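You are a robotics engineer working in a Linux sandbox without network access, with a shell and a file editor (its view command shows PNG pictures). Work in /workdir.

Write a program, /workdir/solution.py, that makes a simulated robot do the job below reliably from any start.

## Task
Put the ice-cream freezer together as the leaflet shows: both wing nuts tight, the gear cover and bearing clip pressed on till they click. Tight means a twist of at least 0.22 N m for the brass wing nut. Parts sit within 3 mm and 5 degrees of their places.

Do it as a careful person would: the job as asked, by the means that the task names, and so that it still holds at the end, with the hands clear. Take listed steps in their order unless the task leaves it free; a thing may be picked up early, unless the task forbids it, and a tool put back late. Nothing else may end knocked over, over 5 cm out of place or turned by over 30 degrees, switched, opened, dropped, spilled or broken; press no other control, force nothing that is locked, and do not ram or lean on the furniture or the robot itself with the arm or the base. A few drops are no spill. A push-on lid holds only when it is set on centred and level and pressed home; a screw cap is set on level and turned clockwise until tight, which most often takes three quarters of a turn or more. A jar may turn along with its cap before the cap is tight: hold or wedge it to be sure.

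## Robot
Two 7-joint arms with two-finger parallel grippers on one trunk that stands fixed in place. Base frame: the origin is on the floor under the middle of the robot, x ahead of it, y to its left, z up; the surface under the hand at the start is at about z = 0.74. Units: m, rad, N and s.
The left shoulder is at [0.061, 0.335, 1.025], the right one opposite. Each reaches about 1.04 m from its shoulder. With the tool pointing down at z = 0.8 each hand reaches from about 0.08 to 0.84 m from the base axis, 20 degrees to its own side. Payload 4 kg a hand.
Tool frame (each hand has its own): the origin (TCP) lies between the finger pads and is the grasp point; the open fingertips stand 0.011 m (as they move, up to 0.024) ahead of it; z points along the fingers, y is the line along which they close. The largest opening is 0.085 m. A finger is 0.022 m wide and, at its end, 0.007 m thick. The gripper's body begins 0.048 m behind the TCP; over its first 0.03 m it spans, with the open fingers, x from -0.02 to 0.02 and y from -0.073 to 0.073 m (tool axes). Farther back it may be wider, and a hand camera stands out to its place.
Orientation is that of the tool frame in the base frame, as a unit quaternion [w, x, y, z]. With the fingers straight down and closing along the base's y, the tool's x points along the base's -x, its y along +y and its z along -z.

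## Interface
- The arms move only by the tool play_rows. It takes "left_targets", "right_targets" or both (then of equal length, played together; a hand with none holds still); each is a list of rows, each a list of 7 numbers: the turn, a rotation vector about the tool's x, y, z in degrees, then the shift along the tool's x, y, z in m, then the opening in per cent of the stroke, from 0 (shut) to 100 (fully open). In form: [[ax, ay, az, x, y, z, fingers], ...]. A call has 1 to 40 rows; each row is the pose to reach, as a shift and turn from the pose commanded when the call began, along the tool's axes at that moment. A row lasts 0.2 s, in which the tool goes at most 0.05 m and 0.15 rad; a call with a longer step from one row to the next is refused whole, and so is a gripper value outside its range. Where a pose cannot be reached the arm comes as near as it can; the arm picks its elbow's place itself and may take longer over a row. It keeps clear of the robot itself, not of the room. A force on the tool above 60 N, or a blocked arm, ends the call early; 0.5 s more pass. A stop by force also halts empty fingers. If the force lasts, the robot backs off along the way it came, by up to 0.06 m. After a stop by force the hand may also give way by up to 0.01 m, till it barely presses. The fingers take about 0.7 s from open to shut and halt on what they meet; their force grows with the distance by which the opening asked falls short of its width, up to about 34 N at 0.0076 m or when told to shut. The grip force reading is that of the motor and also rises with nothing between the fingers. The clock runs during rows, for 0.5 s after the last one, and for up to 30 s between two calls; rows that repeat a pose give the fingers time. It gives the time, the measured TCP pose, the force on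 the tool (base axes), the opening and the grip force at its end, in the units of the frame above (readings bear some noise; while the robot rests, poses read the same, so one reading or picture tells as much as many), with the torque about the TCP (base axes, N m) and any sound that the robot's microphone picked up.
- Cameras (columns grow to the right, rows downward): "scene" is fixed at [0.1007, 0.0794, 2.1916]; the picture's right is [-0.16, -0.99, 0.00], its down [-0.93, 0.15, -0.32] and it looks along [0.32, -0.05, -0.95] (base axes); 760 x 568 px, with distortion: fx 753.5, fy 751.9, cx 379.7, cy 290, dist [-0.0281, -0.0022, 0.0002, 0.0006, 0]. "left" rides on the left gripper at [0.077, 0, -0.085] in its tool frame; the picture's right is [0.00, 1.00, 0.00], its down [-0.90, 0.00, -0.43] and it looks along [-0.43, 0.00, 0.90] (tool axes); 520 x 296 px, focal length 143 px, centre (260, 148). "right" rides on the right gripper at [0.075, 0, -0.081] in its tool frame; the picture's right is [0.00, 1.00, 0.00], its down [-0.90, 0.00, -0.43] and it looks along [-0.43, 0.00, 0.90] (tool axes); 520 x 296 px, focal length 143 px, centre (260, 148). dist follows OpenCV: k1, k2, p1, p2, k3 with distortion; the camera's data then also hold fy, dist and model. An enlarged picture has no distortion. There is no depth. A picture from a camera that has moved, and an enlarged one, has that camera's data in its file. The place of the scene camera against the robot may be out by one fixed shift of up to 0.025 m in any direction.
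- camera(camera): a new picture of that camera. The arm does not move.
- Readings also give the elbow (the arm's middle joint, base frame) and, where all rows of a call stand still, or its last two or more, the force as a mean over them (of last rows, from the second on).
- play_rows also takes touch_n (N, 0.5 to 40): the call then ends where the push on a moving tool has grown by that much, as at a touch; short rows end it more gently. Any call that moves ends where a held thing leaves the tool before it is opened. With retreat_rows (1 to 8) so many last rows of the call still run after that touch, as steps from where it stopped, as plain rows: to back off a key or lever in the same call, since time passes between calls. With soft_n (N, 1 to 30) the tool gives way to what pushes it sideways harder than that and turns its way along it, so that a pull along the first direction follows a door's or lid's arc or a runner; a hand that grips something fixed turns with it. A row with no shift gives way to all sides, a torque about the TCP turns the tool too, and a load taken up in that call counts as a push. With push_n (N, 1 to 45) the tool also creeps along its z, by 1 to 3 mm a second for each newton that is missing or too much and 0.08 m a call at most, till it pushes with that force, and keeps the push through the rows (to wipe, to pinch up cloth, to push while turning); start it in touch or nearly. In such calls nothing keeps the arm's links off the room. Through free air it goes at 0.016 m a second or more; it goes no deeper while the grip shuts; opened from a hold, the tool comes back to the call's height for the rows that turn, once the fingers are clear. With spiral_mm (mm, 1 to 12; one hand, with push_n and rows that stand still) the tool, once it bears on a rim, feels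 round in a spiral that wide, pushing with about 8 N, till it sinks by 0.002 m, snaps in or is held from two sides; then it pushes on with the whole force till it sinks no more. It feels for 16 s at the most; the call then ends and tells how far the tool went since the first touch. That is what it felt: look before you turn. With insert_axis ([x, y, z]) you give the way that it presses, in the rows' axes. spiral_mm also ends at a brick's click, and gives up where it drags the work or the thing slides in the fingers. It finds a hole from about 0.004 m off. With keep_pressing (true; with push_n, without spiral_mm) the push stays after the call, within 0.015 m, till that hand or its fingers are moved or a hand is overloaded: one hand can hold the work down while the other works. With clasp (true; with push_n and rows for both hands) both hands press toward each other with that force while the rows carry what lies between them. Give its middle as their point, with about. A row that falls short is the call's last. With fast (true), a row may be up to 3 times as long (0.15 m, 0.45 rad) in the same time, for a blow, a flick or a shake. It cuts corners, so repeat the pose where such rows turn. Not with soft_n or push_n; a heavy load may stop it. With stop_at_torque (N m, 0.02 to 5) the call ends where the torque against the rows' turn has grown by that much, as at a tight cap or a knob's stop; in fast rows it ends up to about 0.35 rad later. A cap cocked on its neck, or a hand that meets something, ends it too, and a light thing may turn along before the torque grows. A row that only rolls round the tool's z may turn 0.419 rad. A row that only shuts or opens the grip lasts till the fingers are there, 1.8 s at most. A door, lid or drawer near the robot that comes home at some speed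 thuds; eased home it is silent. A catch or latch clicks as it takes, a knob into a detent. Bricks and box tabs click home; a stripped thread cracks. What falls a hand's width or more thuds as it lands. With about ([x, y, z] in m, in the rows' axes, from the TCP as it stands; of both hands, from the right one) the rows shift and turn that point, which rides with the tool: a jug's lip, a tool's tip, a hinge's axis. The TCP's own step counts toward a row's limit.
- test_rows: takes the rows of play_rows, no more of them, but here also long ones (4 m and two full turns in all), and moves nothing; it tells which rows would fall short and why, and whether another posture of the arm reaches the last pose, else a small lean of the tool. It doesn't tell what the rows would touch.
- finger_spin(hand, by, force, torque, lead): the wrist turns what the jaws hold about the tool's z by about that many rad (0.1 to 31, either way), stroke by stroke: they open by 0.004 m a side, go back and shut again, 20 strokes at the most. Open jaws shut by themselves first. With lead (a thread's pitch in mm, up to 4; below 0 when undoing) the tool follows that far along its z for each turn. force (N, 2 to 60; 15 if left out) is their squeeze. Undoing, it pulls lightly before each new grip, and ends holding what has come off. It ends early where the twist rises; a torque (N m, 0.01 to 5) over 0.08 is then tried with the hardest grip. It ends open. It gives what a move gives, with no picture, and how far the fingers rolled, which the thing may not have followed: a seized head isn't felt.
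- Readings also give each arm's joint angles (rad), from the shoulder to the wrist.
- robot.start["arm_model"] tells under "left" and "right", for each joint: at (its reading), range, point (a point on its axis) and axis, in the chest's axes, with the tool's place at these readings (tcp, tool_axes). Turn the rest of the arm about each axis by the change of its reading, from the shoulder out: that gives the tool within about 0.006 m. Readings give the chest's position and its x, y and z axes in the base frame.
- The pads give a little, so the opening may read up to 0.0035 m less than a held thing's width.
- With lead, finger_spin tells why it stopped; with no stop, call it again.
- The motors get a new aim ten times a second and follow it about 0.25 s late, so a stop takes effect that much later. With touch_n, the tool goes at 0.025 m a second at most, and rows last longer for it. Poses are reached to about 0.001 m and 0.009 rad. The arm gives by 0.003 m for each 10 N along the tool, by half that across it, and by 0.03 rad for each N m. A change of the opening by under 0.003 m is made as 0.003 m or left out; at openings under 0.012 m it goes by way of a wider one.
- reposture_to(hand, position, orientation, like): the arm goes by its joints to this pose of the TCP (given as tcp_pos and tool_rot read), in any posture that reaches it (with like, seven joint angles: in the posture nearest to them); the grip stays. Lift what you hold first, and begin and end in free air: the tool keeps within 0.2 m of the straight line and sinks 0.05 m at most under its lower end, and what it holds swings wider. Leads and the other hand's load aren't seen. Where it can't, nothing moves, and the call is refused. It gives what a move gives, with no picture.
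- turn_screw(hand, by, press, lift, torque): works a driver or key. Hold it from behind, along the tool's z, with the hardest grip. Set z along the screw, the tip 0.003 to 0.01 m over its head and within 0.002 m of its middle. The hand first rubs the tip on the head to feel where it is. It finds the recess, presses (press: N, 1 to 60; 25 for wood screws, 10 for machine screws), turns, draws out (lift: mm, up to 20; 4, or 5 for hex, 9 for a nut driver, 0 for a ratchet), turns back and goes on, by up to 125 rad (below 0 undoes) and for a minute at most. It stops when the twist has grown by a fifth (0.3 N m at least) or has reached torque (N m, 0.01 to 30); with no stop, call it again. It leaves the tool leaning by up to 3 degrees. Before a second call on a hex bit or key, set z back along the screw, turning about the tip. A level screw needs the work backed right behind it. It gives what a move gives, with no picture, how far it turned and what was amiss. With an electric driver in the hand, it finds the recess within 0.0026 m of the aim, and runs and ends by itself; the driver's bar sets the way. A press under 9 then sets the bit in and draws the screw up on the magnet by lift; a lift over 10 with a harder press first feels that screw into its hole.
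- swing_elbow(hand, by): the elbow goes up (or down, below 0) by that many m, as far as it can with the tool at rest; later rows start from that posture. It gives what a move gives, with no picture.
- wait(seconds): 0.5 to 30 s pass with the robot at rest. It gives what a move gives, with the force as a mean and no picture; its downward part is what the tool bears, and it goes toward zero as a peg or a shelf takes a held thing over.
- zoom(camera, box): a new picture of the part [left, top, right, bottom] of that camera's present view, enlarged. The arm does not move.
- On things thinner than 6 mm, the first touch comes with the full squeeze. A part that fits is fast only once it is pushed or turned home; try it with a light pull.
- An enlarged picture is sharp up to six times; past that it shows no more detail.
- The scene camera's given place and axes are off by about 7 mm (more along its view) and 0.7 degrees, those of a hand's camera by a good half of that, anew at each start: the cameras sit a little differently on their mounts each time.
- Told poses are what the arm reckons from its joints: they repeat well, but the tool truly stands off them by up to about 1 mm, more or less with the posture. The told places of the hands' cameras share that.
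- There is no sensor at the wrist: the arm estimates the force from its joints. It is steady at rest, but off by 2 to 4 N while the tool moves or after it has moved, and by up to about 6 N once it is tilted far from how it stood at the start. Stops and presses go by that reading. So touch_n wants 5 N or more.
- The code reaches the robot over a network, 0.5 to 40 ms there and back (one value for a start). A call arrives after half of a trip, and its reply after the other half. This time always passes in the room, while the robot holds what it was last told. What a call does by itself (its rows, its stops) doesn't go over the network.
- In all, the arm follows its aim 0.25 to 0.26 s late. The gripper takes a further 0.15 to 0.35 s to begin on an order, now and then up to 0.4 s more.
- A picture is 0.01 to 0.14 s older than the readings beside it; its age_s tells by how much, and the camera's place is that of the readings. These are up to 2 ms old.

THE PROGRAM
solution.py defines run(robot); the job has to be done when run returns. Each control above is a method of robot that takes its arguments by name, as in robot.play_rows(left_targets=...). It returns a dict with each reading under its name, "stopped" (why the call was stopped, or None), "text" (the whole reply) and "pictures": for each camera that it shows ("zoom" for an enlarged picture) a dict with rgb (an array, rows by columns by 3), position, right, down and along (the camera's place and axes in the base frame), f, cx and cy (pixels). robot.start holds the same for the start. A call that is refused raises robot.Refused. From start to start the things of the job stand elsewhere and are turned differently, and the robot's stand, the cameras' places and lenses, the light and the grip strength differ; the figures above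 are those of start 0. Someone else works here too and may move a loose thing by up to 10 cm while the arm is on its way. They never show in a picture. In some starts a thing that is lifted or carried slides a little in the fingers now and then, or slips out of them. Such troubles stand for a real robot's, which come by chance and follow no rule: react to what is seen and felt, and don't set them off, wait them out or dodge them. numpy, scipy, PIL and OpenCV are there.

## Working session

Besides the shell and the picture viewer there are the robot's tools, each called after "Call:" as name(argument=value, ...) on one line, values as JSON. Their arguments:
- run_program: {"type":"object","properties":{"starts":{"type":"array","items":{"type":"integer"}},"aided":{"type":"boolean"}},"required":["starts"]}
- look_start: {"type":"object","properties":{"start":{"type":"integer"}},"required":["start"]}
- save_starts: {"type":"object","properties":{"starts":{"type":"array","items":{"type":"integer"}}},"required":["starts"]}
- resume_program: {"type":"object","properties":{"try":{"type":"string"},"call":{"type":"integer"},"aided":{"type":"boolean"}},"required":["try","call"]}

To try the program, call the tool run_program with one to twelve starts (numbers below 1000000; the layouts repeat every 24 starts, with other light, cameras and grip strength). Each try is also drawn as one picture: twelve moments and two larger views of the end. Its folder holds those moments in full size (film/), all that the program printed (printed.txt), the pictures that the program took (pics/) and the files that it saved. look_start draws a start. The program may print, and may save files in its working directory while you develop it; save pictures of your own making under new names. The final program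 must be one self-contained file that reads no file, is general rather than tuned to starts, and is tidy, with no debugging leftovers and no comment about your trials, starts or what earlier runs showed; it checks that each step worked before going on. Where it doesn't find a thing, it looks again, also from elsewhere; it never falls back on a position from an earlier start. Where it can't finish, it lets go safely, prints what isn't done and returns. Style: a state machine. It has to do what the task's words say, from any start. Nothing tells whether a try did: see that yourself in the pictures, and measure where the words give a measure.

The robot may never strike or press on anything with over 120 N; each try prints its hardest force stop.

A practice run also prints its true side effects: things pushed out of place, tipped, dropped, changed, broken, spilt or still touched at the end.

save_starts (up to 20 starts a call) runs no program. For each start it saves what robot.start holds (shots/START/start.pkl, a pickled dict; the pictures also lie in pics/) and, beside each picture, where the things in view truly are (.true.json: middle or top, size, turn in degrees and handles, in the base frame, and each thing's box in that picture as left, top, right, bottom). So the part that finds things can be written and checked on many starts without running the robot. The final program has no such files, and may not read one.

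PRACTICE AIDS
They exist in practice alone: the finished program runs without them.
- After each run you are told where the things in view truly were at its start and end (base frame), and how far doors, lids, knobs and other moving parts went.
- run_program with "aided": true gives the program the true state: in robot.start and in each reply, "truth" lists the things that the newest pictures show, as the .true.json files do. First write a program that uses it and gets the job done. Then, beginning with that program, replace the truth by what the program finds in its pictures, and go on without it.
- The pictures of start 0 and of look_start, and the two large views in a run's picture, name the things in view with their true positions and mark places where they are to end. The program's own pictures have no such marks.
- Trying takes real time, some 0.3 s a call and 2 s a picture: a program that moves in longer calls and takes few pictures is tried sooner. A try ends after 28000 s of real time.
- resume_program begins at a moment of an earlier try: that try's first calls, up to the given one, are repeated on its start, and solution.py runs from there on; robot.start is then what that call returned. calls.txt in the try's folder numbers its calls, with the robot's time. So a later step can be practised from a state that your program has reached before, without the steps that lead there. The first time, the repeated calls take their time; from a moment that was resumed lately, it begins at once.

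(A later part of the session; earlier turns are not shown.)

```bash
cd /workdir && wc -l src/*.py dev/*.py
```

```text
   223 src/a_geometry.py
   220 src/b_parts.py
   149 src/c_vision.py
   179 src/d_arm.py
   122 src/e_search.py
   143 src/f_plan.py
   548 src/g_job.py
    36 dev/aided.py
     5 dev/c0.py
    10 dev/cls.py
    11 dev/dettest.py
     5 dev/ed.py
   119 dev/hook.py
     7 dev/layouts.py
    18 dev/lg.py
   150 dev/meas.py
    30 dev/mkresume.py
    16 dev/mont.py
    43 dev/nut1.py
    21 dev/nut2.py
    23 dev/plantest.py
    16 dev/plotlay.py
    19 dev/resume.py
    17 dev/slidetest.py
    25 dev/smoke.py
  1584 dev/sol.py
    31 dev/surv.py
    15 dev/surveyonly.py
    33 dev/sv.py
    19 dev/t1.py
    11 dev/t2.py
     8 dev/t3.py
    40 dev/t4.py
     9 dev/t5.py
    42 dev/t6.py
    25 dev/t7.py
    69 dev/xlib.py
  4041 total
```

```bash
cd /workdir && cat src/a_geometry.py src/b_parts.py
```

```text
"""Assembles the hand-cranked ice-cream freezer, step by step as the leaflet shows.

Every part is a small model made of prisms and tubes. The models are fitted to the pictures of the hand cameras, and
they also serve to choose grasps that are within reach and clear of everything else.
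Lengths are in mm and angles in degrees; a pose is a 4 x 4 matrix.
"""
from contextlib import suppress
from dataclasses import dataclass, field
from functools import cached_property, lru_cache
from itertools import product

import cv2
import numpy as np
from numpy.linalg import inv, norm
from scipy.ndimage import distance_transform_edt
from scipy.spatial import ConvexHull
from scipy.spatial.transform import Rotation

TABLE = 740.0


class Trouble(Exception):
    """Something did not go as planned; the text says what."""


# ---------------------------------------------------------------------------------------------------------- geometry

def rigid(rotation, position):
    matrix = np.eye(4)
    matrix[:3, :3], matrix[:3, 3] = rotation, position
    return matrix


def pose(x=0.0, y=0.0, z=0.0, yaw=0.0, pitch=0.0, roll=0.0):
    return rigid(Rotation.from_euler("ZYX", [yaw, pitch, roll], degrees=True).as_matrix(), (x, y, z))


def twist(change):
    """The pose made by a shift (first three numbers) and a rotation vector (last three)."""
    return rigid(Rotation.from_rotvec(change[3:], degrees=True).as_matrix(), change[:3])


def turn_of(matrix):
    return Rotation.from_matrix(matrix[:3, :3]).as_rotvec(degrees=True)


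def shifted(matrix, x=0.0, y=0.0, z=0.0):
    return rigid(np.eye(3), (x, y, z)) @ matrix


def apply(matrix, points):
    return np.asarray(points, float) @ matrix[:3, :3].T + matrix[:3, 3]


def yaw_of(matrix):
    return np.degrees(np.arctan2(matrix[..., 1, 0], matrix[..., 0, 0]))


def angle_between(a, b):
    return np.degrees(np.arccos(np.clip((a * b).sum(-1) / (norm(a, axis=-1) * norm(b, axis=-1)), -1, 1)))


def wrap(angle, period=360.0):
    return (angle + period / 2) % period - period / 2


def unit(vectors):
    return vectors / (norm(vectors, axis=-1, keepdims=True) + 1e-12)


def along_lines(starts, ends, spacing=1.5, most=30):
    """Points spread along straight lines, with the direction of the line at each."""
    points, tangents = [], []
    for a, b in zip(np.asarray(starts, float), np.asarray(ends, float)):
        count = int(np.clip(norm(b - a) / spacing, 1, most))
        points.append(a + np.outer((np.arange(count) + 1) / (count + 1), b - a))
        tangents.append(np.tile(unit(b - a), (count, 1)))
    return np.concatenate(points), np.concatenate(tangents)


def along_circle(radius, z):
    angles = np.linspace(0, 2 * np.pi, int(np.clip(4 * radius, 20, 120)), endpoint=False)
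    cos, sin = np.cos(angles), np.sin(angles)
    return np.c_[radius * cos, radius * sin, np.full(len(cos), z)], np.c_[-sin, cos, 0 * cos]


def joined(pairs):
    return tuple(np.concatenate(column) for column in zip(*pairs))


def spread(low, high, spacing=5.0):
    return np.linspace(low, high, int(np.ceil(abs(high - low) / spacing)) + 1)


class Prism:
    """A convex outline drawn out from z0 to z1, in the frame `at` of its part."""

    def __init__(self, outline, z0, z1, colour=None, at=np.eye(4), drawn=True):
        outline = np.array(outline, float)
        hull = ConvexHull(outline)
        self.outline, self.z0, self.z1 = outline[hull.vertices], z0, z1
        self.colour, self.at, self.drawn = colour, at, drawn
        self.normals = np.r_[np.c_[hull.equations[:, :2], np.zeros(len(hull.equations))], [[0, 0, 1], [0, 0, -1]]]
        self.offsets = np.r_[-hull.equations[:, 2], z1, -z0]
        self.corners = np.array([(x, y, z) for z in (z0, z1) for x, y in self.outline])

    @cached_property
    def frame_lines(self):
        low, high = np.split(self.corners, 2)
        return along_lines(np.r_[low, high, low], np.r_[np.roll(low, 1, 0), np.roll(high, 1, 0), high])

    def edges(self, eye):
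        return self.frame_lines

    def skin(self):
        rim = np.r_[self.outline, along_lines(self.outline, np.roll(self.outline, 1, 0), 5.0, 99)[0]]
        low, high = self.outline.min(0), self.outline.max(0)
        face = np.array(list(product(spread(low[0], high[0]), spread(low[1], high[1]), (self.z0, self.z1))))
        return np.r_[[(x, y, z) for x, y in rim for z in spread(self.z0, self.z1)], face[self.gap(face) < 1e-6]]

    def gap(self, points):
        return (points @ self.normals.T - self.offsets).max(1)

    def hides(self, points, eye, margin):
        room = self.offsets + margin - points @ self.normals.T
        rate = (eye - points) @ self.normals.T
        rate[np.abs(rate) < 1e-9] = 1e-9
        enters = np.where(rate < 0, room / rate, 0).max(1)
        leaves = np.where(rate > 0, room / rate, 1).min(1)
        return np.maximum(enters, 0) < np.minimum(leaves, 1)


def box(x0, x1, y0, y1, z0, z1, colour=None, **options):
    return Prism(list(product((x0, x1), (y0, y1))), z0, z1, colour, **options)


class Tube:
    """A cylinder about the z axis of the frame `at`, hollow if it has a bore."""

    def __init__(self, radius, z0, z1, colour=None, bore=0.0, at=np.eye(4), drawn=True):
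        self.radius, self.bore, self.z0, self.z1 = radius, bore, z0, z1
        self.colour, self.at, self.drawn = colour, at, drawn

    @cached_property
    def rims(self):
        return joined(along_circle(r, z) for r in (self.radius, self.bore) if r for z in (self.z0, self.z1))

    def edges(self, eye):
        half = np.arccos(min(1.0, self.radius / max(np.hypot(eye[0], eye[1]), 1e-6)))
        angles = np.arctan2(eye[1], eye[0]) + np.array([half, -half])
        feet = np.c_[self.radius * np.cos(angles), self.radius * np.sin(angles), [self.z0] * 2]
        return joined([self.rims, along_lines(feet, feet + (0, 0, self.z1 - self.z0))])

    def skin(self):
        rings = set(product({self.radius, self.bore or self.radius}, spread(self.z0, self.z1)))
        rings |= set(product(spread(self.bore, self.radius), (self.z0, self.z1)))
        return np.array([(r * np.cos(a), r * np.sin(a), z) for r, z in rings
                         for a in np.linspace(0, 2 * np.pi, int(1.3 * r) + 4, endpoint=False)])

    def gap(self, points):
        r = np.hypot(points[:, 0], points[:, 1])
        inner = self.bore - r if self.bore else -r - self.radius
        return np.max([r - self.radius, inner, self.z0 - points[:, 2], points[:, 2] - self.z1], axis=0)

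    def hides(self, points, eye, margin):
        ray = eye - points
        rise = np.where(np.abs(ray[:, 2]) < 1e-9, 1e-9, ray[:, 2])
        ends = (np.array([[self.z0 - margin], [self.z1 + margin]]) - points[:, 2]) / rise
        first, last = np.clip(np.sort(ends, axis=0), 0, 1)
        nearest = np.clip(-(points[:, :2] * ray[:, :2]).sum(1) / ((ray[:, :2] ** 2).sum(1) + 1e-12), first, last)
        least, *outer = (norm(points[:, :2] + ray[:, :2] * t[:, None], axis=1) for t in (nearest, first, last))
        return (last > first) & (least < self.radius + margin) & (np.maximum(*outer) > self.bore - margin)


def circle(radius, z, x=0.0, y=0.0):
    points, tangents = along_circle(radius, z)
    return points + (x, y, 0), tangents


def square(half, z, x=0.0):
    corners = np.array([(x + half, half, z), (x - half, half, z), (x - half, -half, z), (x + half, -half, z)])
    return along_lines(corners, np.roll(corners, 1, 0), 1.0)


class Shape:
    """Solids, and marks: further edges that show in a picture."""

    def __init__(self, solids, marks=()):
        self.solids, self.marks = solids, list(marks)
        self.into = [inv(solid.at) for solid in solids]

    @cached_property
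    def points(self):
        return np.concatenate([apply(solid.at, solid.skin()) for solid in self.solids])

    @cached_property
    def middle(self):
        return (self.points.min(0) + self.points.max(0)) / 2

    @cached_property
    def size(self):
        return norm(self.points - self.middle, axis=1).max()

    def edges(self, eye):
        """The edges that the shape itself does not hide from an eye."""
        pairs = list(self.marks)
        for solid, into in zip(self.solids, self.into):
            if solid.drawn:
                points, tangents = solid.edges(apply(into, eye))
                pairs.append((apply(solid.at, points), tangents @ solid.at[:3, :3].T))
        points, tangents = joined(pairs)
        seen = ~self.hides(points, eye, -0.15)
        return points[seen], tangents[seen]

    def hides(self, points, eye, margin):
        hidden = np.zeros(len(points), bool)
        for solid, into in zip(self.solids, self.into):
            hidden |= solid.hides(apply(into, points), apply(into, eye), margin)
        return hidden

    def gap(self, points):
        """About the distance of each point from the shape; below zero inside it."""
        return np.min([solid.gap(apply(into, points)) for solid, into in zip(self.solids, self.into)], axis=0)


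# ------------------------------------------------------------------------------------------------------------- parts

STUD = 99.1             # the studs' distance from the tub's axis
BEARING = 97.0          # the outer bearing's distance from the frame's axis
NUT_ON, NUT_HOME = 167.0, 159.3     # a nut's height where it meets the thread, and where it bears on the frame
PITCH = 1.25
HALF_TURN = pose(yaw=180)
ALONG_X = pose(pitch=90)
UPRIGHT_XZ = pose(roll=90)


def both_sides(make):
    return [item for at in (np.eye(4), HALF_TURN) for item in make(at)]


def tub_shape():
    ear = np.array([(90, 16.7, 125), (115.6, 16.7, 125), (115.6, -16.7, 125), (90, -16.7, 125)])
    solids = [Tube(87.8, 0, 125, "wood", 78.1, drawn=False), Tube(80, 0, 12, "wood", drawn=False)]
    solids += both_sides(lambda at: [box(87, 115.6, -16.7, 16.7, 100, 125, "steel", at=at, drawn=False),
                                     Tube(3.9, 125, 175, "steel", at=at @ pose(STUD))])
    marks = [circle(87.8, 125), circle(78.1, 125), circle(53, 22)]
    return Shape(solids, marks + both_sides(lambda at: [along_lines(apply(at, ear[:3]), apply(at, ear[1:]))]))


def dasher_shape():
    solids = [box(-41, 41, -5, 5, 0, 4.5, "steel"), box(-5, 5, -41, 41, 0, 4.5, "steel"), Tube(6, 4.5, 134, "steel"),
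              box(-4, 4, -4, 4, 134, 158.3, "steel"), box(-27, 27, -5.6, 5.6, 85.5, 91.5, "steel")]
    solids += both_sides(lambda at: [box(18, 24, -3, 3, 91.5, 106.8, "steel", at=at)] + [
        box(-1.2, 1.2, 0, 35, -7.5, 7.5, "steel", at=at @ pose(z=z, pitch=25)) for z in (28, 60)])
    return Shape(solids, [square(2.5, 160), square(1.8, 108, 21), square(1.8, 108, -21)])


def frame_shape():
    solids = [box(-114, 114, -14.8, 14.8, 0, 8.3, "blue"), Tube(33, 0, 40, "blue", 30), Tube(33, 0, 8, "blue", drawn=False),
              box(-8, 8, 31, 88, 0, 8.4, "blue")]
    solids += both_sides(lambda at: [box(31, 71.6, -5.8, 5.8, 8.3, 18, "blue", at=at)])
    for y0, y1 in ((38, 48), (88, 106)):
        solids += [box(-11.8, 11.8, y0, y1, 0, 23.6, "blue"), box(5.3, 11.8, y0, y1, 23.6, 36, "blue"),
                   box(-11.8, -5.3, y0, y1, 23.6, 36, "blue")]
    return Shape(solids, [circle(4.55, 8.3, STUD), circle(4.55, 8.3, -STUD), circle(7, 8)])


def nut_shape():
    wing = [(10.2, 0.9), (21, 12.8), (20.4, 21.4), (14.5, 21.4), (6, 11.3)]
    wings = both_sides(lambda at: [Prism(wing, -1.75, 1.75, "brass", at @ UPRIGHT_XZ)])
    return Shape([Tube(10, 0, 10.2, "brass")] + wings, [circle(8, 12.1), circle(4.4, 12.1)])


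def crank_shape():
    return Shape([Tube(8, -17.2, 17.2, "steel", at=ALONG_X), Tube(5, -38, 51.4, "steel", at=ALONG_X),
                  Tube(10, -46, -38, "brass", at=ALONG_X), box(51.4, 56.4, -61, 7, -6.3, 6.3, "steel"),
                  Tube(10.5, 58, 108, "red", at=pose(y=-54.2) @ ALONG_X)])


@dataclass(eq=False)
class Grip:
    """A way to hold a part: the fingertips' middle and the hand's headings, in the part's frame."""
    tips: tuple
    headings: tuple
    width: float
    play: float = 16.0          # how much wider the fingers stand before they close
    lean: float = 30.0
    cost: float = 0.0
    toe: float = 0.0            # how far a leaning hand may move aside, to bring its lower corner to the part


@dataclass(eq=False)
class Kind:
    name: str
    shape: Shape
    count: int = 1
    symmetry: int = 1           # how often the part looks the same in a full turn; 0 if it is round
    grips: list = field(default_factory=list)
    rest: np.ndarray = field(default_factory=lambda: np.eye(4))     # how it lies on the table at the start


ALL_ROUND = tuple(range(0, 360, 15))
ACROSS_Y, ACROSS_X = (0, 180), (90, 270)


def wall_grips(radius, z, width, play):
    return [Grip(tuple(apply(pose(yaw=a), (radius, 0, z))), (a + 90, a - 90), width, play) for a in ALL_ROUND]


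TUB = Kind("tub", tub_shape(), symmetry=2, grips=wall_grips(83, 92, 11, 20))
CAN = Kind("cream cylinder", Shape([Tube(46, 0, 125, "steel", 43), Tube(46, 0, 3, "steel", drawn=False)]), symmetry=0,
           grips=wall_grips(44, 99, 4, 17))
DASHER = Kind("dasher", dasher_shape(), symmetry=2, grips=[Grip((0, 0, 112), ALL_ROUND, 12)])
STAND = Kind("drying stand", Shape([box(-50, 50, -35, 35, 0, 10, "wood"), box(-8, 8, -8, 8, 10, 86, "wood"),
                                    box(-36, 36, -5.6, 5.6, 86, 92, "wood")]), symmetry=2)
SCRAPER = Kind("scraper", Shape([Tube(7.5, -18, 0, "steel"), box(7, 19.4, -2.9, 2.9, -91.5, 0, "steel")],
                                [square(3.3, 0)]), count=2,
               grips=[Grip((1, 0, -13), ACROSS_Y, 14, 9, lean=25)]
               + [Grip(tuple(apply(pose(yaw=a), (-4, 0, -13))), (a, a + 180), 14, 9, 25, abs(a) / 10) for a in (-25, -12, 12, 25)])
LID = Kind("lid", Shape([Tube(48, 6, 10, "steel"), Tube(13.9, 10, 20, "steel", 6.7), Tube(42, 0, 6, "steel", drawn=False)]),
           symmetry=0, grips=[Grip((0, 0, 11.5), ALL_ROUND, 27, lean=30, toe=5)])
SPACER = Kind("spacer", Shape([Tube(16, 0, 26, "black", 5.8)]), count=2, symmetry=0,
              grips=[Grip((0, 0, 6), ALL_ROUND, 31)])
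FRAME = Kind("gear frame", frame_shape(),
             grips=[Grip((0, 0, 20), tuple(a + b for a in ACROSS_X for b in range(-45, 46, 15)), 65)])
NUT = Kind("wing nut", nut_shape(), count=2, symmetry=2,
           grips=[Grip((0, 0, 5), ACROSS_X, 42, 14, 40),
                  Grip((0, 0, 2), tuple(a + b for a in ACROSS_Y for b in (-20, 0, 20)), 19.5, 12, 40, 2, toe=6)])
GEAR = Kind("crown gear", Shape([Tube(26, 0, 5.7, "brass"), Tube(8.9, 5.7, 22, "brass")], [square(4.6, 22)]), symmetry=4,
            grips=[Grip((0, 0, 10.5), ALL_ROUND, 17, 9, lean=35, toe=5)])
CRANK = Kind("crank", crank_shape(), grips=[Grip((0, 0, -6), ACROSS_Y, 16)], rest=pose(z=9.8, pitch=2, roll=-5.8))
COVER = Kind("gear cover", Shape([Tube(37, 0, 10, "blue"), Tube(33.5, 10, 13, "blue"), Tube(9, 13, 27, "brass")]),
             symmetry=0, grips=[Grip((0, 0, 15), ALL_ROUND, 17.5, lean=35, toe=5)])
CLIP = Kind("bearing clip", Shape([box(-15.8, 15.8, -8.85, 8.85, 12.6, 19.7, "black")] + both_sides(
    lambda at: [box(12.5, 15.8, -8.85, 8.85, 0, 12.6, "black", at=at)])), symmetry=2,
            grips=[Grip((0, 0, 6), ACROSS_X, 32, 14, 45, toe=3), Grip((0, 0, 6), ACROSS_Y, 17.7, 14, 45, 2)])

ON_STAND = [at @ pose(31, z=110.4, pitch=4) for at in (np.eye(4), HALF_TURN)]


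@dataclass(eq=False)
class Step:
    """One step of the leaflet. Places and spots are in the frame of the part that takes the new one."""
    kind: Kind
    base: Kind
    places: list                # each place is a list of poses that are all right
    entries: tuple              # the heights above its place at which the part begins to fit into something
    spots: tuple = ()           # where to look at the base; if empty, at the entry of the place
    window: float = 60.0
    rests: tuple = (np.eye(4),)     # how the part may settle once it is let go, from its place
    click: float = 0.0          # how much deeper it sits once it has been pressed home


def turned(place, yaws):
    return [place @ pose(yaw=a) for a in yaws]


def on_studs(z, yaws):
    return [turned(pose(x, z=z), yaws) for x in (STUD, -STUD)]


STEPS = [
    Step(CAN, TUB, [turned(pose(z=12), ALL_ROUND)], (12,), [(0, 0, 23)], 190),
    Step(DASHER, CAN, [turned(pose(z=4), ACROSS_Y)], (122,), [(0, 0, 125)], 120),
    Step(SCRAPER, DASHER, [[at @ pose(21, z=109.7)] for at in (np.eye(4), HALF_TURN)], (105, 17), [(0, 0, 108)], 80),
    Step(LID, CAN, [turned(pose(z=119), ALL_ROUND)], (35, 6), [(0, 0, 125)], 120),
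    Step(SPACER, TUB, on_studs(125, ALL_ROUND), (50, 33)),
    Step(FRAME, TUB, [[pose(z=151)]], (24, 7), [(STUD, 0, 175), (-STUD, 0, 175)], rests=(np.eye(4), pose(z=2.7, roll=-10))),
    Step(NUT, TUB, on_studs(NUT_ON, ALL_ROUND), (8,)),
    Step(GEAR, DASHER, [turned(pose(z=143), range(0, 360, 90))], (17,), [(0, 0, 160)], 45),
    Step(CRANK, FRAME, [[pose(0, 67, 29, yaw=90)]], (10,), [(0, 60, 36)], 130, rests=(pose(roll=90),)),
    Step(COVER, FRAME, [turned(pose(z=37), ALL_ROUND)], (6,), [(0, 0, 40)], 100, click=3),
    Step(CLIP, FRAME, [turned(pose(0, BEARING, 26.4), ACROSS_Y)], (10,), [(0, BEARING, 36)], 60, click=3),
]


class Thing:
    """A part in the room. It rides on its anchor, which is another thing, an arm or nothing."""

    def __init__(self, kind, where, anchor=None):
        self.kind, self.shape, self.anchor, self.local = kind, kind.shape, anchor, None
        self.rest, self.done = kind.rest, False
        self.pose = where

    @property
    def pose(self):
        return self.local if self.anchor is None else self.anchor.pose @ self.local

    @pose.setter
    def pose(self, where):
        self.local = where if self.anchor is None else inv(self.anchor.pose) @ where

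    def ride_on(self, anchor):
        where = self.pose
        self.anchor = anchor
        self.pose = where

    @property
    def symmetry(self):
        return self.kind.symmetry

    @property
    def middle(self):
        return apply(self.pose, self.shape.middle)

    @property
    def points(self):
        return apply(self.pose, self.shape.points)


# -------------------------------------------------------------------------------------------------------------- hand

STROKE = 85.0
DOWN = pose(roll=180)           # the tool points down, with its camera on the +x side
CAMERA = np.array([77.0, 0.0, -85.0])


def advance(width):
    """How far the fingers have moved ahead on closing to this width."""
    return np.sqrt(57.15 ** 2 - (width / 2 - 6.28) ** 2) - 44.2


@lru_cache(maxsize=None)
def hand_shape(width, closing_to=None, with_camera=False):
    half, tip = width / 2, 11 + advance(width)
    link = [(half + 1, tip - 38), (half + 13, tip - 38), (half + 30, tip - 58), (max(half + 24, 44), -85), (8, -85)]
    end = tip if closing_to is None else 11 + advance(closing_to)
    solids = both_sides(lambda at: [box(-11.3, 11.3, half, half + 7, tip - 38, end, at=at),
                                    Prism(link, -19.5, 19.5, at=at @ pose(yaw=90, roll=90))])
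    solids += [box(-28, 28, -40, 40, -85, -64)]
    if with_camera:
        solids += [Tube(48, -330, -85), box(30, 100, -25, 25, -115, -68), box(0, 85, -50, 50, -200, -140)]
    return Shape(solids)


def finger_edges(width):
    """The edges of the finger pads as the hand's own camera sees them, in the tool frame."""
    half, ahead, starts, ends = width / 2, advance(width), [], []
    for side in (1, -1):
        corners = [(12.6, side * (half + y), ahead + z) for y, z in ((0.74, -28.2), (0.74, 5.1), (5.8, 5.1), (5.8, -28.2))]
        starts += corners + [(-10.5, side * half, ahead - 24), (-7, side * half, ahead + 10.2)]
        ends += corners[1:] + corners[:1] + [(-10.5, side * half, ahead + 7), (7, side * half, ahead + 10.2)]
    return along_lines(starts, ends, 1.0)
```

```bash
cd /workdir && cat src/c_vision.py src/d_arm.py
```

```text
# ------------------------------------------------------------------------------------------------------------ vision

FLAT = (4, 4, 0, 0, 0, 6)       # how far a fit may go in x, y, z and about them: a part that stands on something
COARSE, FINE = (4, 3, 2, 1.4, 1, 0.7, 0.5, 0.35), (1.5, 1, 0.7, 0.5, 0.35, 0.25)


class View:
    """A picture from a hand camera, with the pose and the opening of the hand at that moment."""

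    def __init__(self, picture, arm, tool):
        self.rgb, self.focal = picture["rgb"], picture["f"]
        self.centre = np.array([picture["cx"], picture["cy"]]) - 0.5
        self.arm, self.tool, self.width = arm, tool, arm.width

    @cached_property
    def soft(self):
        return cv2.GaussianBlur(16 * np.sqrt(self.rgb.astype(np.float32) + 4), (0, 0), 0.7)

    @property
    def camera(self):
        return self.tool @ self.arm.mount

    def pixels(self, in_camera):
        return in_camera[..., :2] / np.maximum(in_camera[..., 2:], 1.0) * self.focal + self.centre

    def project(self, points):
        return self.pixels(apply(inv(self.camera), points))

    def shows(self, points, others=()):
        """Which of the points lie in the picture and are hidden neither by the hand nor by the other things."""
        pixels, eye = self.project(points), self.camera[:3, 3]
        seen = (pixels > 3).all(1) & (pixels < np.array(self.rgb.shape[1::-1]) - 4).all(1)
        if not seen.any():
            return seen
        middle = points[seen].mean(0)
        reach, ray = norm(points[seen] - middle, axis=1).max(), unit(eye - middle)
        screens = [(hand_shape(round(self.width)), self.tool, 1.0)]
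        screens += [(thing.shape, thing.pose, -0.15) for thing in others
                    if norm(np.cross(thing.middle - middle, ray)) < reach + thing.shape.size]
        for shape, where, margin in screens:
            into = inv(where)
            seen[seen] = ~shape.hides(apply(into, points[seen]), apply(into, eye), margin)
        return seen

    def steps_across(self, pixels, normals, length):
        """The changes of colour met on short lines through the pixels: how far along, and how marked they are."""
        offsets = np.arange(-length, length + 0.01, 0.5)
        profile = 0
        for aside in (-1.5, 0, 1.5):
            grid = (pixels + aside * normals[:, ::-1] * (-1, 1))[:, None] + normals[:, None] * offsets[:, None]
            profile = profile + cv2.remap(self.soft, grid.astype(np.float32), None, cv2.INTER_CUBIC,
                                          borderMode=cv2.BORDER_REPLICATE) / 3
        slope = norm(profile[:, 2:] - profile[:, :-2], axis=2)
        before, here, after = slope[:, :-2], slope[:, 1:-1], slope[:, 2:]
        where = offsets[2:-2] + 0.25 * (before - after) / np.minimum(before - 2 * here + after, -1e-6)
        weight = np.where((here > before) & (here >= after) & (here > 3), (here / (here + 15)) ** 2, 0)
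        best = np.argsort(-weight, axis=1)[:, :6]
        return np.take_along_axis(where, best, 1), np.take_along_axis(weight, best, 1)


def edge_terms(view, where, points, tangents, blur):
    """Compares model edges with a picture, in units of the blur (mm) that is allowed for.

    Gives the steps of colour near each point, their weights, and how the point moves across its edge when the model
    (first six columns) or the camera (last six) is shifted and turned.
    """
    into = inv(view.camera) @ where
    seen = apply(into, points)
    pixels = view.pixels(seen)
    normals = unit(view.pixels(seen + 0.1 * tangents @ into[:3, :3].T) - pixels)[:, ::-1] * (-1, 1)
    scale = max(0.6, blur * view.focal / np.median(seen[:, 2]))
    offsets, weights = view.steps_across(pixels, normals, max(3.0, 3 * scale))
    pull = np.c_[normals, -(normals * seen[:, :2]).sum(1) / seen[:, 2]] * view.focal / seen[:, 2:]
    local = pull @ into[:3, :3]
    motion = np.c_[local, np.radians(np.cross(points, local)), -pull, -np.radians(np.cross(seen, pull))]
    return offsets / scale, weights, motion / scale


def thing_terms(thing, views, others, blur, inside=np.eye(4)):
    """The edge terms of a thing, for changes in a frame in which the thing has the pose `inside`."""
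    terms, frame = [], thing.pose @ inv(inside)
    for view in views:
        points, tangents = thing.shape.edges(apply(inv(thing.pose), view.camera[:3, 3]))
        seen = view.shows(apply(thing.pose, points), [other for other in others if other is not thing])
        if seen.any():
            terms.append(edge_terms(view, frame, apply(inside, points[seen]), tangents[seen] @ inside[:3, :3].T, blur))
    return terms


def solve(terms, freedom, gone):
    """The change that best lays the model edges on the steps of colour, and the share of the edges that find one."""
    offsets, weights, motion = joined(terms)
    free = np.flatnonzero(freedom)
    motion, stiffness = motion[:, free], 1 / np.asarray(freedom, float)[free] ** 2
    change = np.zeros(len(freedom))
    for _ in range(8):
        claim = weights * np.exp(-0.5 * (offsets - (motion @ change[free])[:, None]) ** 2)
        total = claim.sum(1)
        aim, trust = (claim * offsets).sum(1) / (total + 1e-12), total / (total + 0.1)
        change[free] = np.linalg.solve((motion.T * trust) @ motion + np.diag(stiffness),
                                       motion.T @ (trust * aim) - stiffness * gone[free])
    return change, trust.mean()


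def fit(thing, views, others, freedom=FLAT, blurs=FINE, about=None):
    """Moves a thing to where the pictures show it. Gives the share of its edges that were found.

    The freedom is counted in the frame `about`, or else in the level frame on which the thing rests.
    """
    gone, share, inside = np.zeros(6), 0.0, thing.rest if about is None else inv(about) @ thing.pose
    for blur in blurs:
        terms = thing_terms(thing, views, others, blur, inside)
        if sum(len(term[0]) for term in terms) < 15:
            return 0.0
        change, share = solve(terms, freedom, gone)
        thing.pose = thing.pose @ inv(inside) @ twist(change) @ inside
        gone += change
    return share


def best_fit(thing, guesses, views, others, freedom=FLAT, blurs=COARSE, about=None):
    """Fits a thing from each of the poses, with a wide and a narrow catch, and keeps the best. Gives its share."""
    results = []
    for guess, first in product(guesses, {0, max(len(blurs) - 5, 0)}):
        thing.pose = guess
        results.append((fit(thing, views, others, freedom, blurs[first:], about), thing.pose))
    share, thing.pose = max(results, key=lambda result: result[0])
    return share


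def fit_mount(arm, finger_views, blurs, thing=None, views=()):
    """Finds how a camera sits on its hand, from the fingers and from a thing seen with the wrist turned."""
    freedom, gone, share = np.r_[np.multiply(FLAT, thing is not None), 8, 8, 8, 0.7, 0.7, 0.7], np.zeros(12), 0.0
    for blur in blurs:
        terms = thing_terms(thing, views, (), blur) if views else []
        for view in finger_views:
            points, tangents = finger_edges(view.width)
            pixels = view.project(apply(view.tool, points))
            seen = (pixels > 3).all(1) & (pixels < np.array(view.rgb.shape[1::-1]) - 4).all(1)
            offsets, weights, motion = edge_terms(view, view.tool, points[seen], tangents[seen], blur)
            terms.append((offsets, weights, motion * np.repeat((0, 1), 6)))
        change, share = solve(terms, freedom, gone)
        arm.mount = arm.mount @ twist(change[6:])
        if thing is not None:
            thing.pose = thing.pose @ twist(change[:6])
        gone += change
    return share


# -------------------------------------------------------------------------------------------------------------- arms

UPPER_ARM, FOREARM, WRIST_TO_TCP = 420.8, 314.3, 309.5
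REACH = 722.0                   # from the shoulder to the wrist, with a little in hand
WRIST_TURN, WRIST_BEND = 150.0, 112.0
ROW_SHIFT, ROW_TURN, MOST_ROWS = 42.0, 7.0, 40
GIVE = 0.65                     # mm for each newton with which the tool presses down
PICTURE = np.array([520, 296])
EASY_POSTURE = [-0.33, 0.15, 0.0, 1.55, 0.0, 1.4, 0.33]     # elbow up, every joint far from its stops


def picture_axes(picture):
    return Rotation.from_matrix(np.c_[picture["right"], picture["down"], picture["along"]]).as_matrix()


class Arm:
    def __init__(self, robot, side):
        self.robot, self.side = robot, side
        self.sign = 1 if side == "left" else -1
        self.shoulder = np.array([60.0, 335.0 * self.sign, 1025.0])
        self.read(robot.start)
        self.opening = STROKE
        self.told_mount = self.pose[:3, :3].T @ picture_axes(robot.start["pictures"][side])
        self.mount = rigid(self.told_mount, CAMERA)
        self.load, self.cramped = None, False

    def read(self, reply):
        w, x, y, z = reply[self.side + "_tool_rot"]
        self.pose = rigid(Rotation.from_quat([x, y, z, w]).as_matrix(), 1000 * np.array(reply[self.side + "_tcp_pos"]))
        self.aim = self.pose        # what the arm is told to reach; it lies below the pose while the tool presses
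        self.width = 1000 * reply[self.side + "_grip_width"]
        self.force, self.torque = np.array(reply[self.side + "_ft_force"]), reply[self.side + "_ft_torque"][2]
        self.wrist_turn = -self.sign * np.degrees(reply[self.side + "_joint angles"][6])
        self.stopped, self.heard = reply["stopped"], str(reply.get("heard") or "")

    # reach

    def to_wrist(self, poses):
        return poses[..., :3, 3] - WRIST_TO_TCP * poses[..., :3, 2] - self.shoulder

    def bearing(self, poses):
        wrist = self.to_wrist(poses)
        return np.degrees(np.arctan2(wrist[..., 1], wrist[..., 0]))

    def stretch(self, poses):
        return norm(self.to_wrist(poses), axis=-1)

    def strain(self, poses):
        """How awkward the poses are for this arm; infinite where it cannot take them."""
        wrist, length = self.to_wrist(poses), self.stretch(poses)
        cosine = (FOREARM ** 2 + length ** 2 - UPPER_ARM ** 2) / (2 * FOREARM * length)
        rise = np.arcsin(wrist[..., 2] / length) - np.arccos(np.clip(cosine, -1, 1))
        bearing = self.bearing(poses)
        forearm = np.stack([np.cos(rise) * np.cos(np.radians(bearing)), np.cos(rise) * np.sin(np.radians(bearing)),
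                            np.sin(rise)], axis=-1)
        bend, turn = angle_between(forearm, poses[..., :3, 2]), np.abs(wrap(yaw_of(poses) - bearing))
        possible = (length <= REACH) & (length > 340) & (bend < WRIST_BEND) & (bend > 25) & (turn < WRIST_TURN)
        return np.where(possible, (np.maximum(length - 690, 0) / 20) ** 2 + (turn / 120) ** 4, np.inf)

    def within_reach(self, target):
        """The pose, leaned toward the shoulder as far as it takes to reach it."""
        axis = unit(np.cross(target[:3, 3] - self.shoulder, (0, 0, 1)))
        for lean in np.arange(0, 50, 0.5):
            leaned = rigid(Rotation.from_rotvec(lean * axis, degrees=True).as_matrix() @ target[:3, :3], target[:3, 3])
            if self.stretch(leaned) <= REACH + 3:
                break
        return leaned

    # motion

    def coordinates(self, target):
        """Position, heading, pitch and roll, with the heading counted so that the wrist never passes its stop."""
        heading, pitch, roll = Rotation.from_matrix((target @ DOWN)[:3, :3]).as_euler("ZYX", degrees=True)
        middle = self.bearing(target) + (self.wrist_turn if target is self.pose else 0)
        return np.r_[target[:3, 3], middle + wrap(heading - middle), pitch, roll]

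    def line(self, start, goal, step):
        """Poses on a straight line that starts and ends gently."""
        a, b = self.coordinates(start), self.coordinates(goal)
        count = int(1.5 * max(norm((b - a)[:3]) / step, norm((b - a)[3:]) / ROW_TURN)) + 1
        shares = np.arange(1, count + 1) / count
        return [self.within_reach(pose(*(a + (b - a) * s * s * (3 - 2 * s))) @ DOWN) for s in shares]

    def play(self, poses, **options):
        """Plays the poses as rows, with further rows wherever a step would be too long."""
        path, last = [], self.aim
        for target in poses:
            step = inv(last) @ target
            change = np.r_[step[:3, 3], turn_of(step)]
            count = int(max(norm(change[:3]) / (ROW_SHIFT + 1), norm(change[3:]) / (ROW_TURN + 0.3))) + 1
            path += [last @ twist(change * (i + 1) / count) for i in range(count)]
            last = target
        while path:
            now, path, rows = path[:MOST_ROWS], path[MOST_ROWS:], []
            for target in now:
                step = inv(self.aim) @ target
                rows.append([*map(float, turn_of(step)), *map(float, step[:3, 3] / 1000), 100 * self.opening / STROKE])
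            self.read(self.robot.play_rows(**{self.side + "_targets": rows}, **options))
            if self.stopped or self.misses(now[-1]):
                return

    def misses(self, target):
        miss = inv(target) @ self.pose
        return norm(miss[:3, 3]) > 5 or norm(turn_of(miss)) > 1.2

    def move(self, *goals, step=ROW_SHIFT, opening=None):
        """Goes through free air, and checks that it has arrived."""
        if opening is not None:
            self.opening = float(np.clip(opening, 0, STROKE))
        path = []
        for start, goal in zip((self.pose,) + goals, goals):
            path += self.line(start, goal, step)
        self.play(path + path[-1:])
        if not self.stopped and self.misses(path[-1]) and norm((self.pose - path[-1])[:3, 3]) < 25 and norm(self.force) < 9:
            self.play(path[-1:] * 2)
        if self.stopped:
            raise Trouble(f"the {self.side} arm was stopped: {self.stopped}")
        if self.misses(path[-1]):
            self.cramped = True
            raise Trouble(f"the {self.side} arm could not reach its goal")

    def glide(self, goal, step, **options):
        """Goes straight and at an even, low speed."""
        change = inv(self.aim) @ goal
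        change = np.r_[change[:3, 3], turn_of(change)]
        count = int(max(norm(change[:3]), norm(change[3:])) / step) + 1
        self.play([self.aim @ twist(change * (i + 1) / count) for i in range(count)], **options)
        if not self.stopped and self.pose[2, 3] - goal[2, 3] > 2.5:
            self.aim = goal

    def set_fingers(self, opening):
        self.opening = float(np.clip(opening, 0, STROKE))
        self.play([self.pose] * 2)

    def push(self, force, rows=3, **options):
        """Presses straight down."""
        self.play([self.aim] * rows, push_n=force, insert_axis=list(map(float, -self.pose[2, :3])), **options)
        if not self.stopped and self.force[2] > force / 2:
            self.aim = shifted(self.pose, z=-GIVE * self.force[2])

    def roll(self, angle, per_row, advance_by=0.0, **options):
        """Turns the tool about its own axis; with the tool pointing down, clockwise."""
        count = int(abs(angle) / per_row - 1e-6) + 1
        rows = [[0, 0, float(angle * share), 0, 0, float(advance_by * share / 1000), 100 * self.opening / STROKE]
                for share in np.arange(1, count + 1) / count]
        self.read(self.robot.play_rows(**{self.side + "_targets": rows}, **options))

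    def unwind(self, target):
        """Goes to the pose by its joints, into the easy posture."""
        x, y, z, w = Rotation.from_matrix(target[:3, :3]).as_quat()
        self.cramped = False
        self.read(self.robot.reposture_to(hand=self.side, position=list(map(float, target[:3, 3] / 1000)),
                                          orientation=list(map(float, (w, x, y, z))), like=EASY_POSTURE))

    # camera

    def look(self, point=None, size=None):
        """A picture; if a point is given, enlarged so that it spans `size` there."""
        if point is None:
            return self.view_of(self.robot.camera(camera=self.side)["pictures"][self.side])
        x, y, depth = apply(inv(self.pose @ self.mount), point)
        depth = max(depth, 30.0)
        half = PICTURE / PICTURE[1] * np.clip(143 * size / 2 / depth, 25, PICTURE[1] / 2)
        middle = np.clip(PICTURE / 2 + 143 * np.array([x, y]) / depth, half, PICTURE - half)
        corners = [int(round(value)) for value in (*(middle - half), *(middle + half))]
        return self.view_of(self.robot.zoom(camera=self.side, box=corners)["pictures"]["zoom"])

    def view_of(self, picture):
        return View(picture, self, rigid(picture_axes(picture) @ self.told_mount.T, self.pose[:3, 3]))

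    def over(self, point, turned_like, z):
        """The pose at height z, turned like the given one, that has the camera straight above the point."""
        target = rigid(turned_like[:3, :3], (*point[:2], z))
        for _ in range(3):
            camera = (self.within_reach(target) @ self.mount)[:3, 3]
            target = shifted(target, *(point[:2] - camera[:2]))
        return target
```

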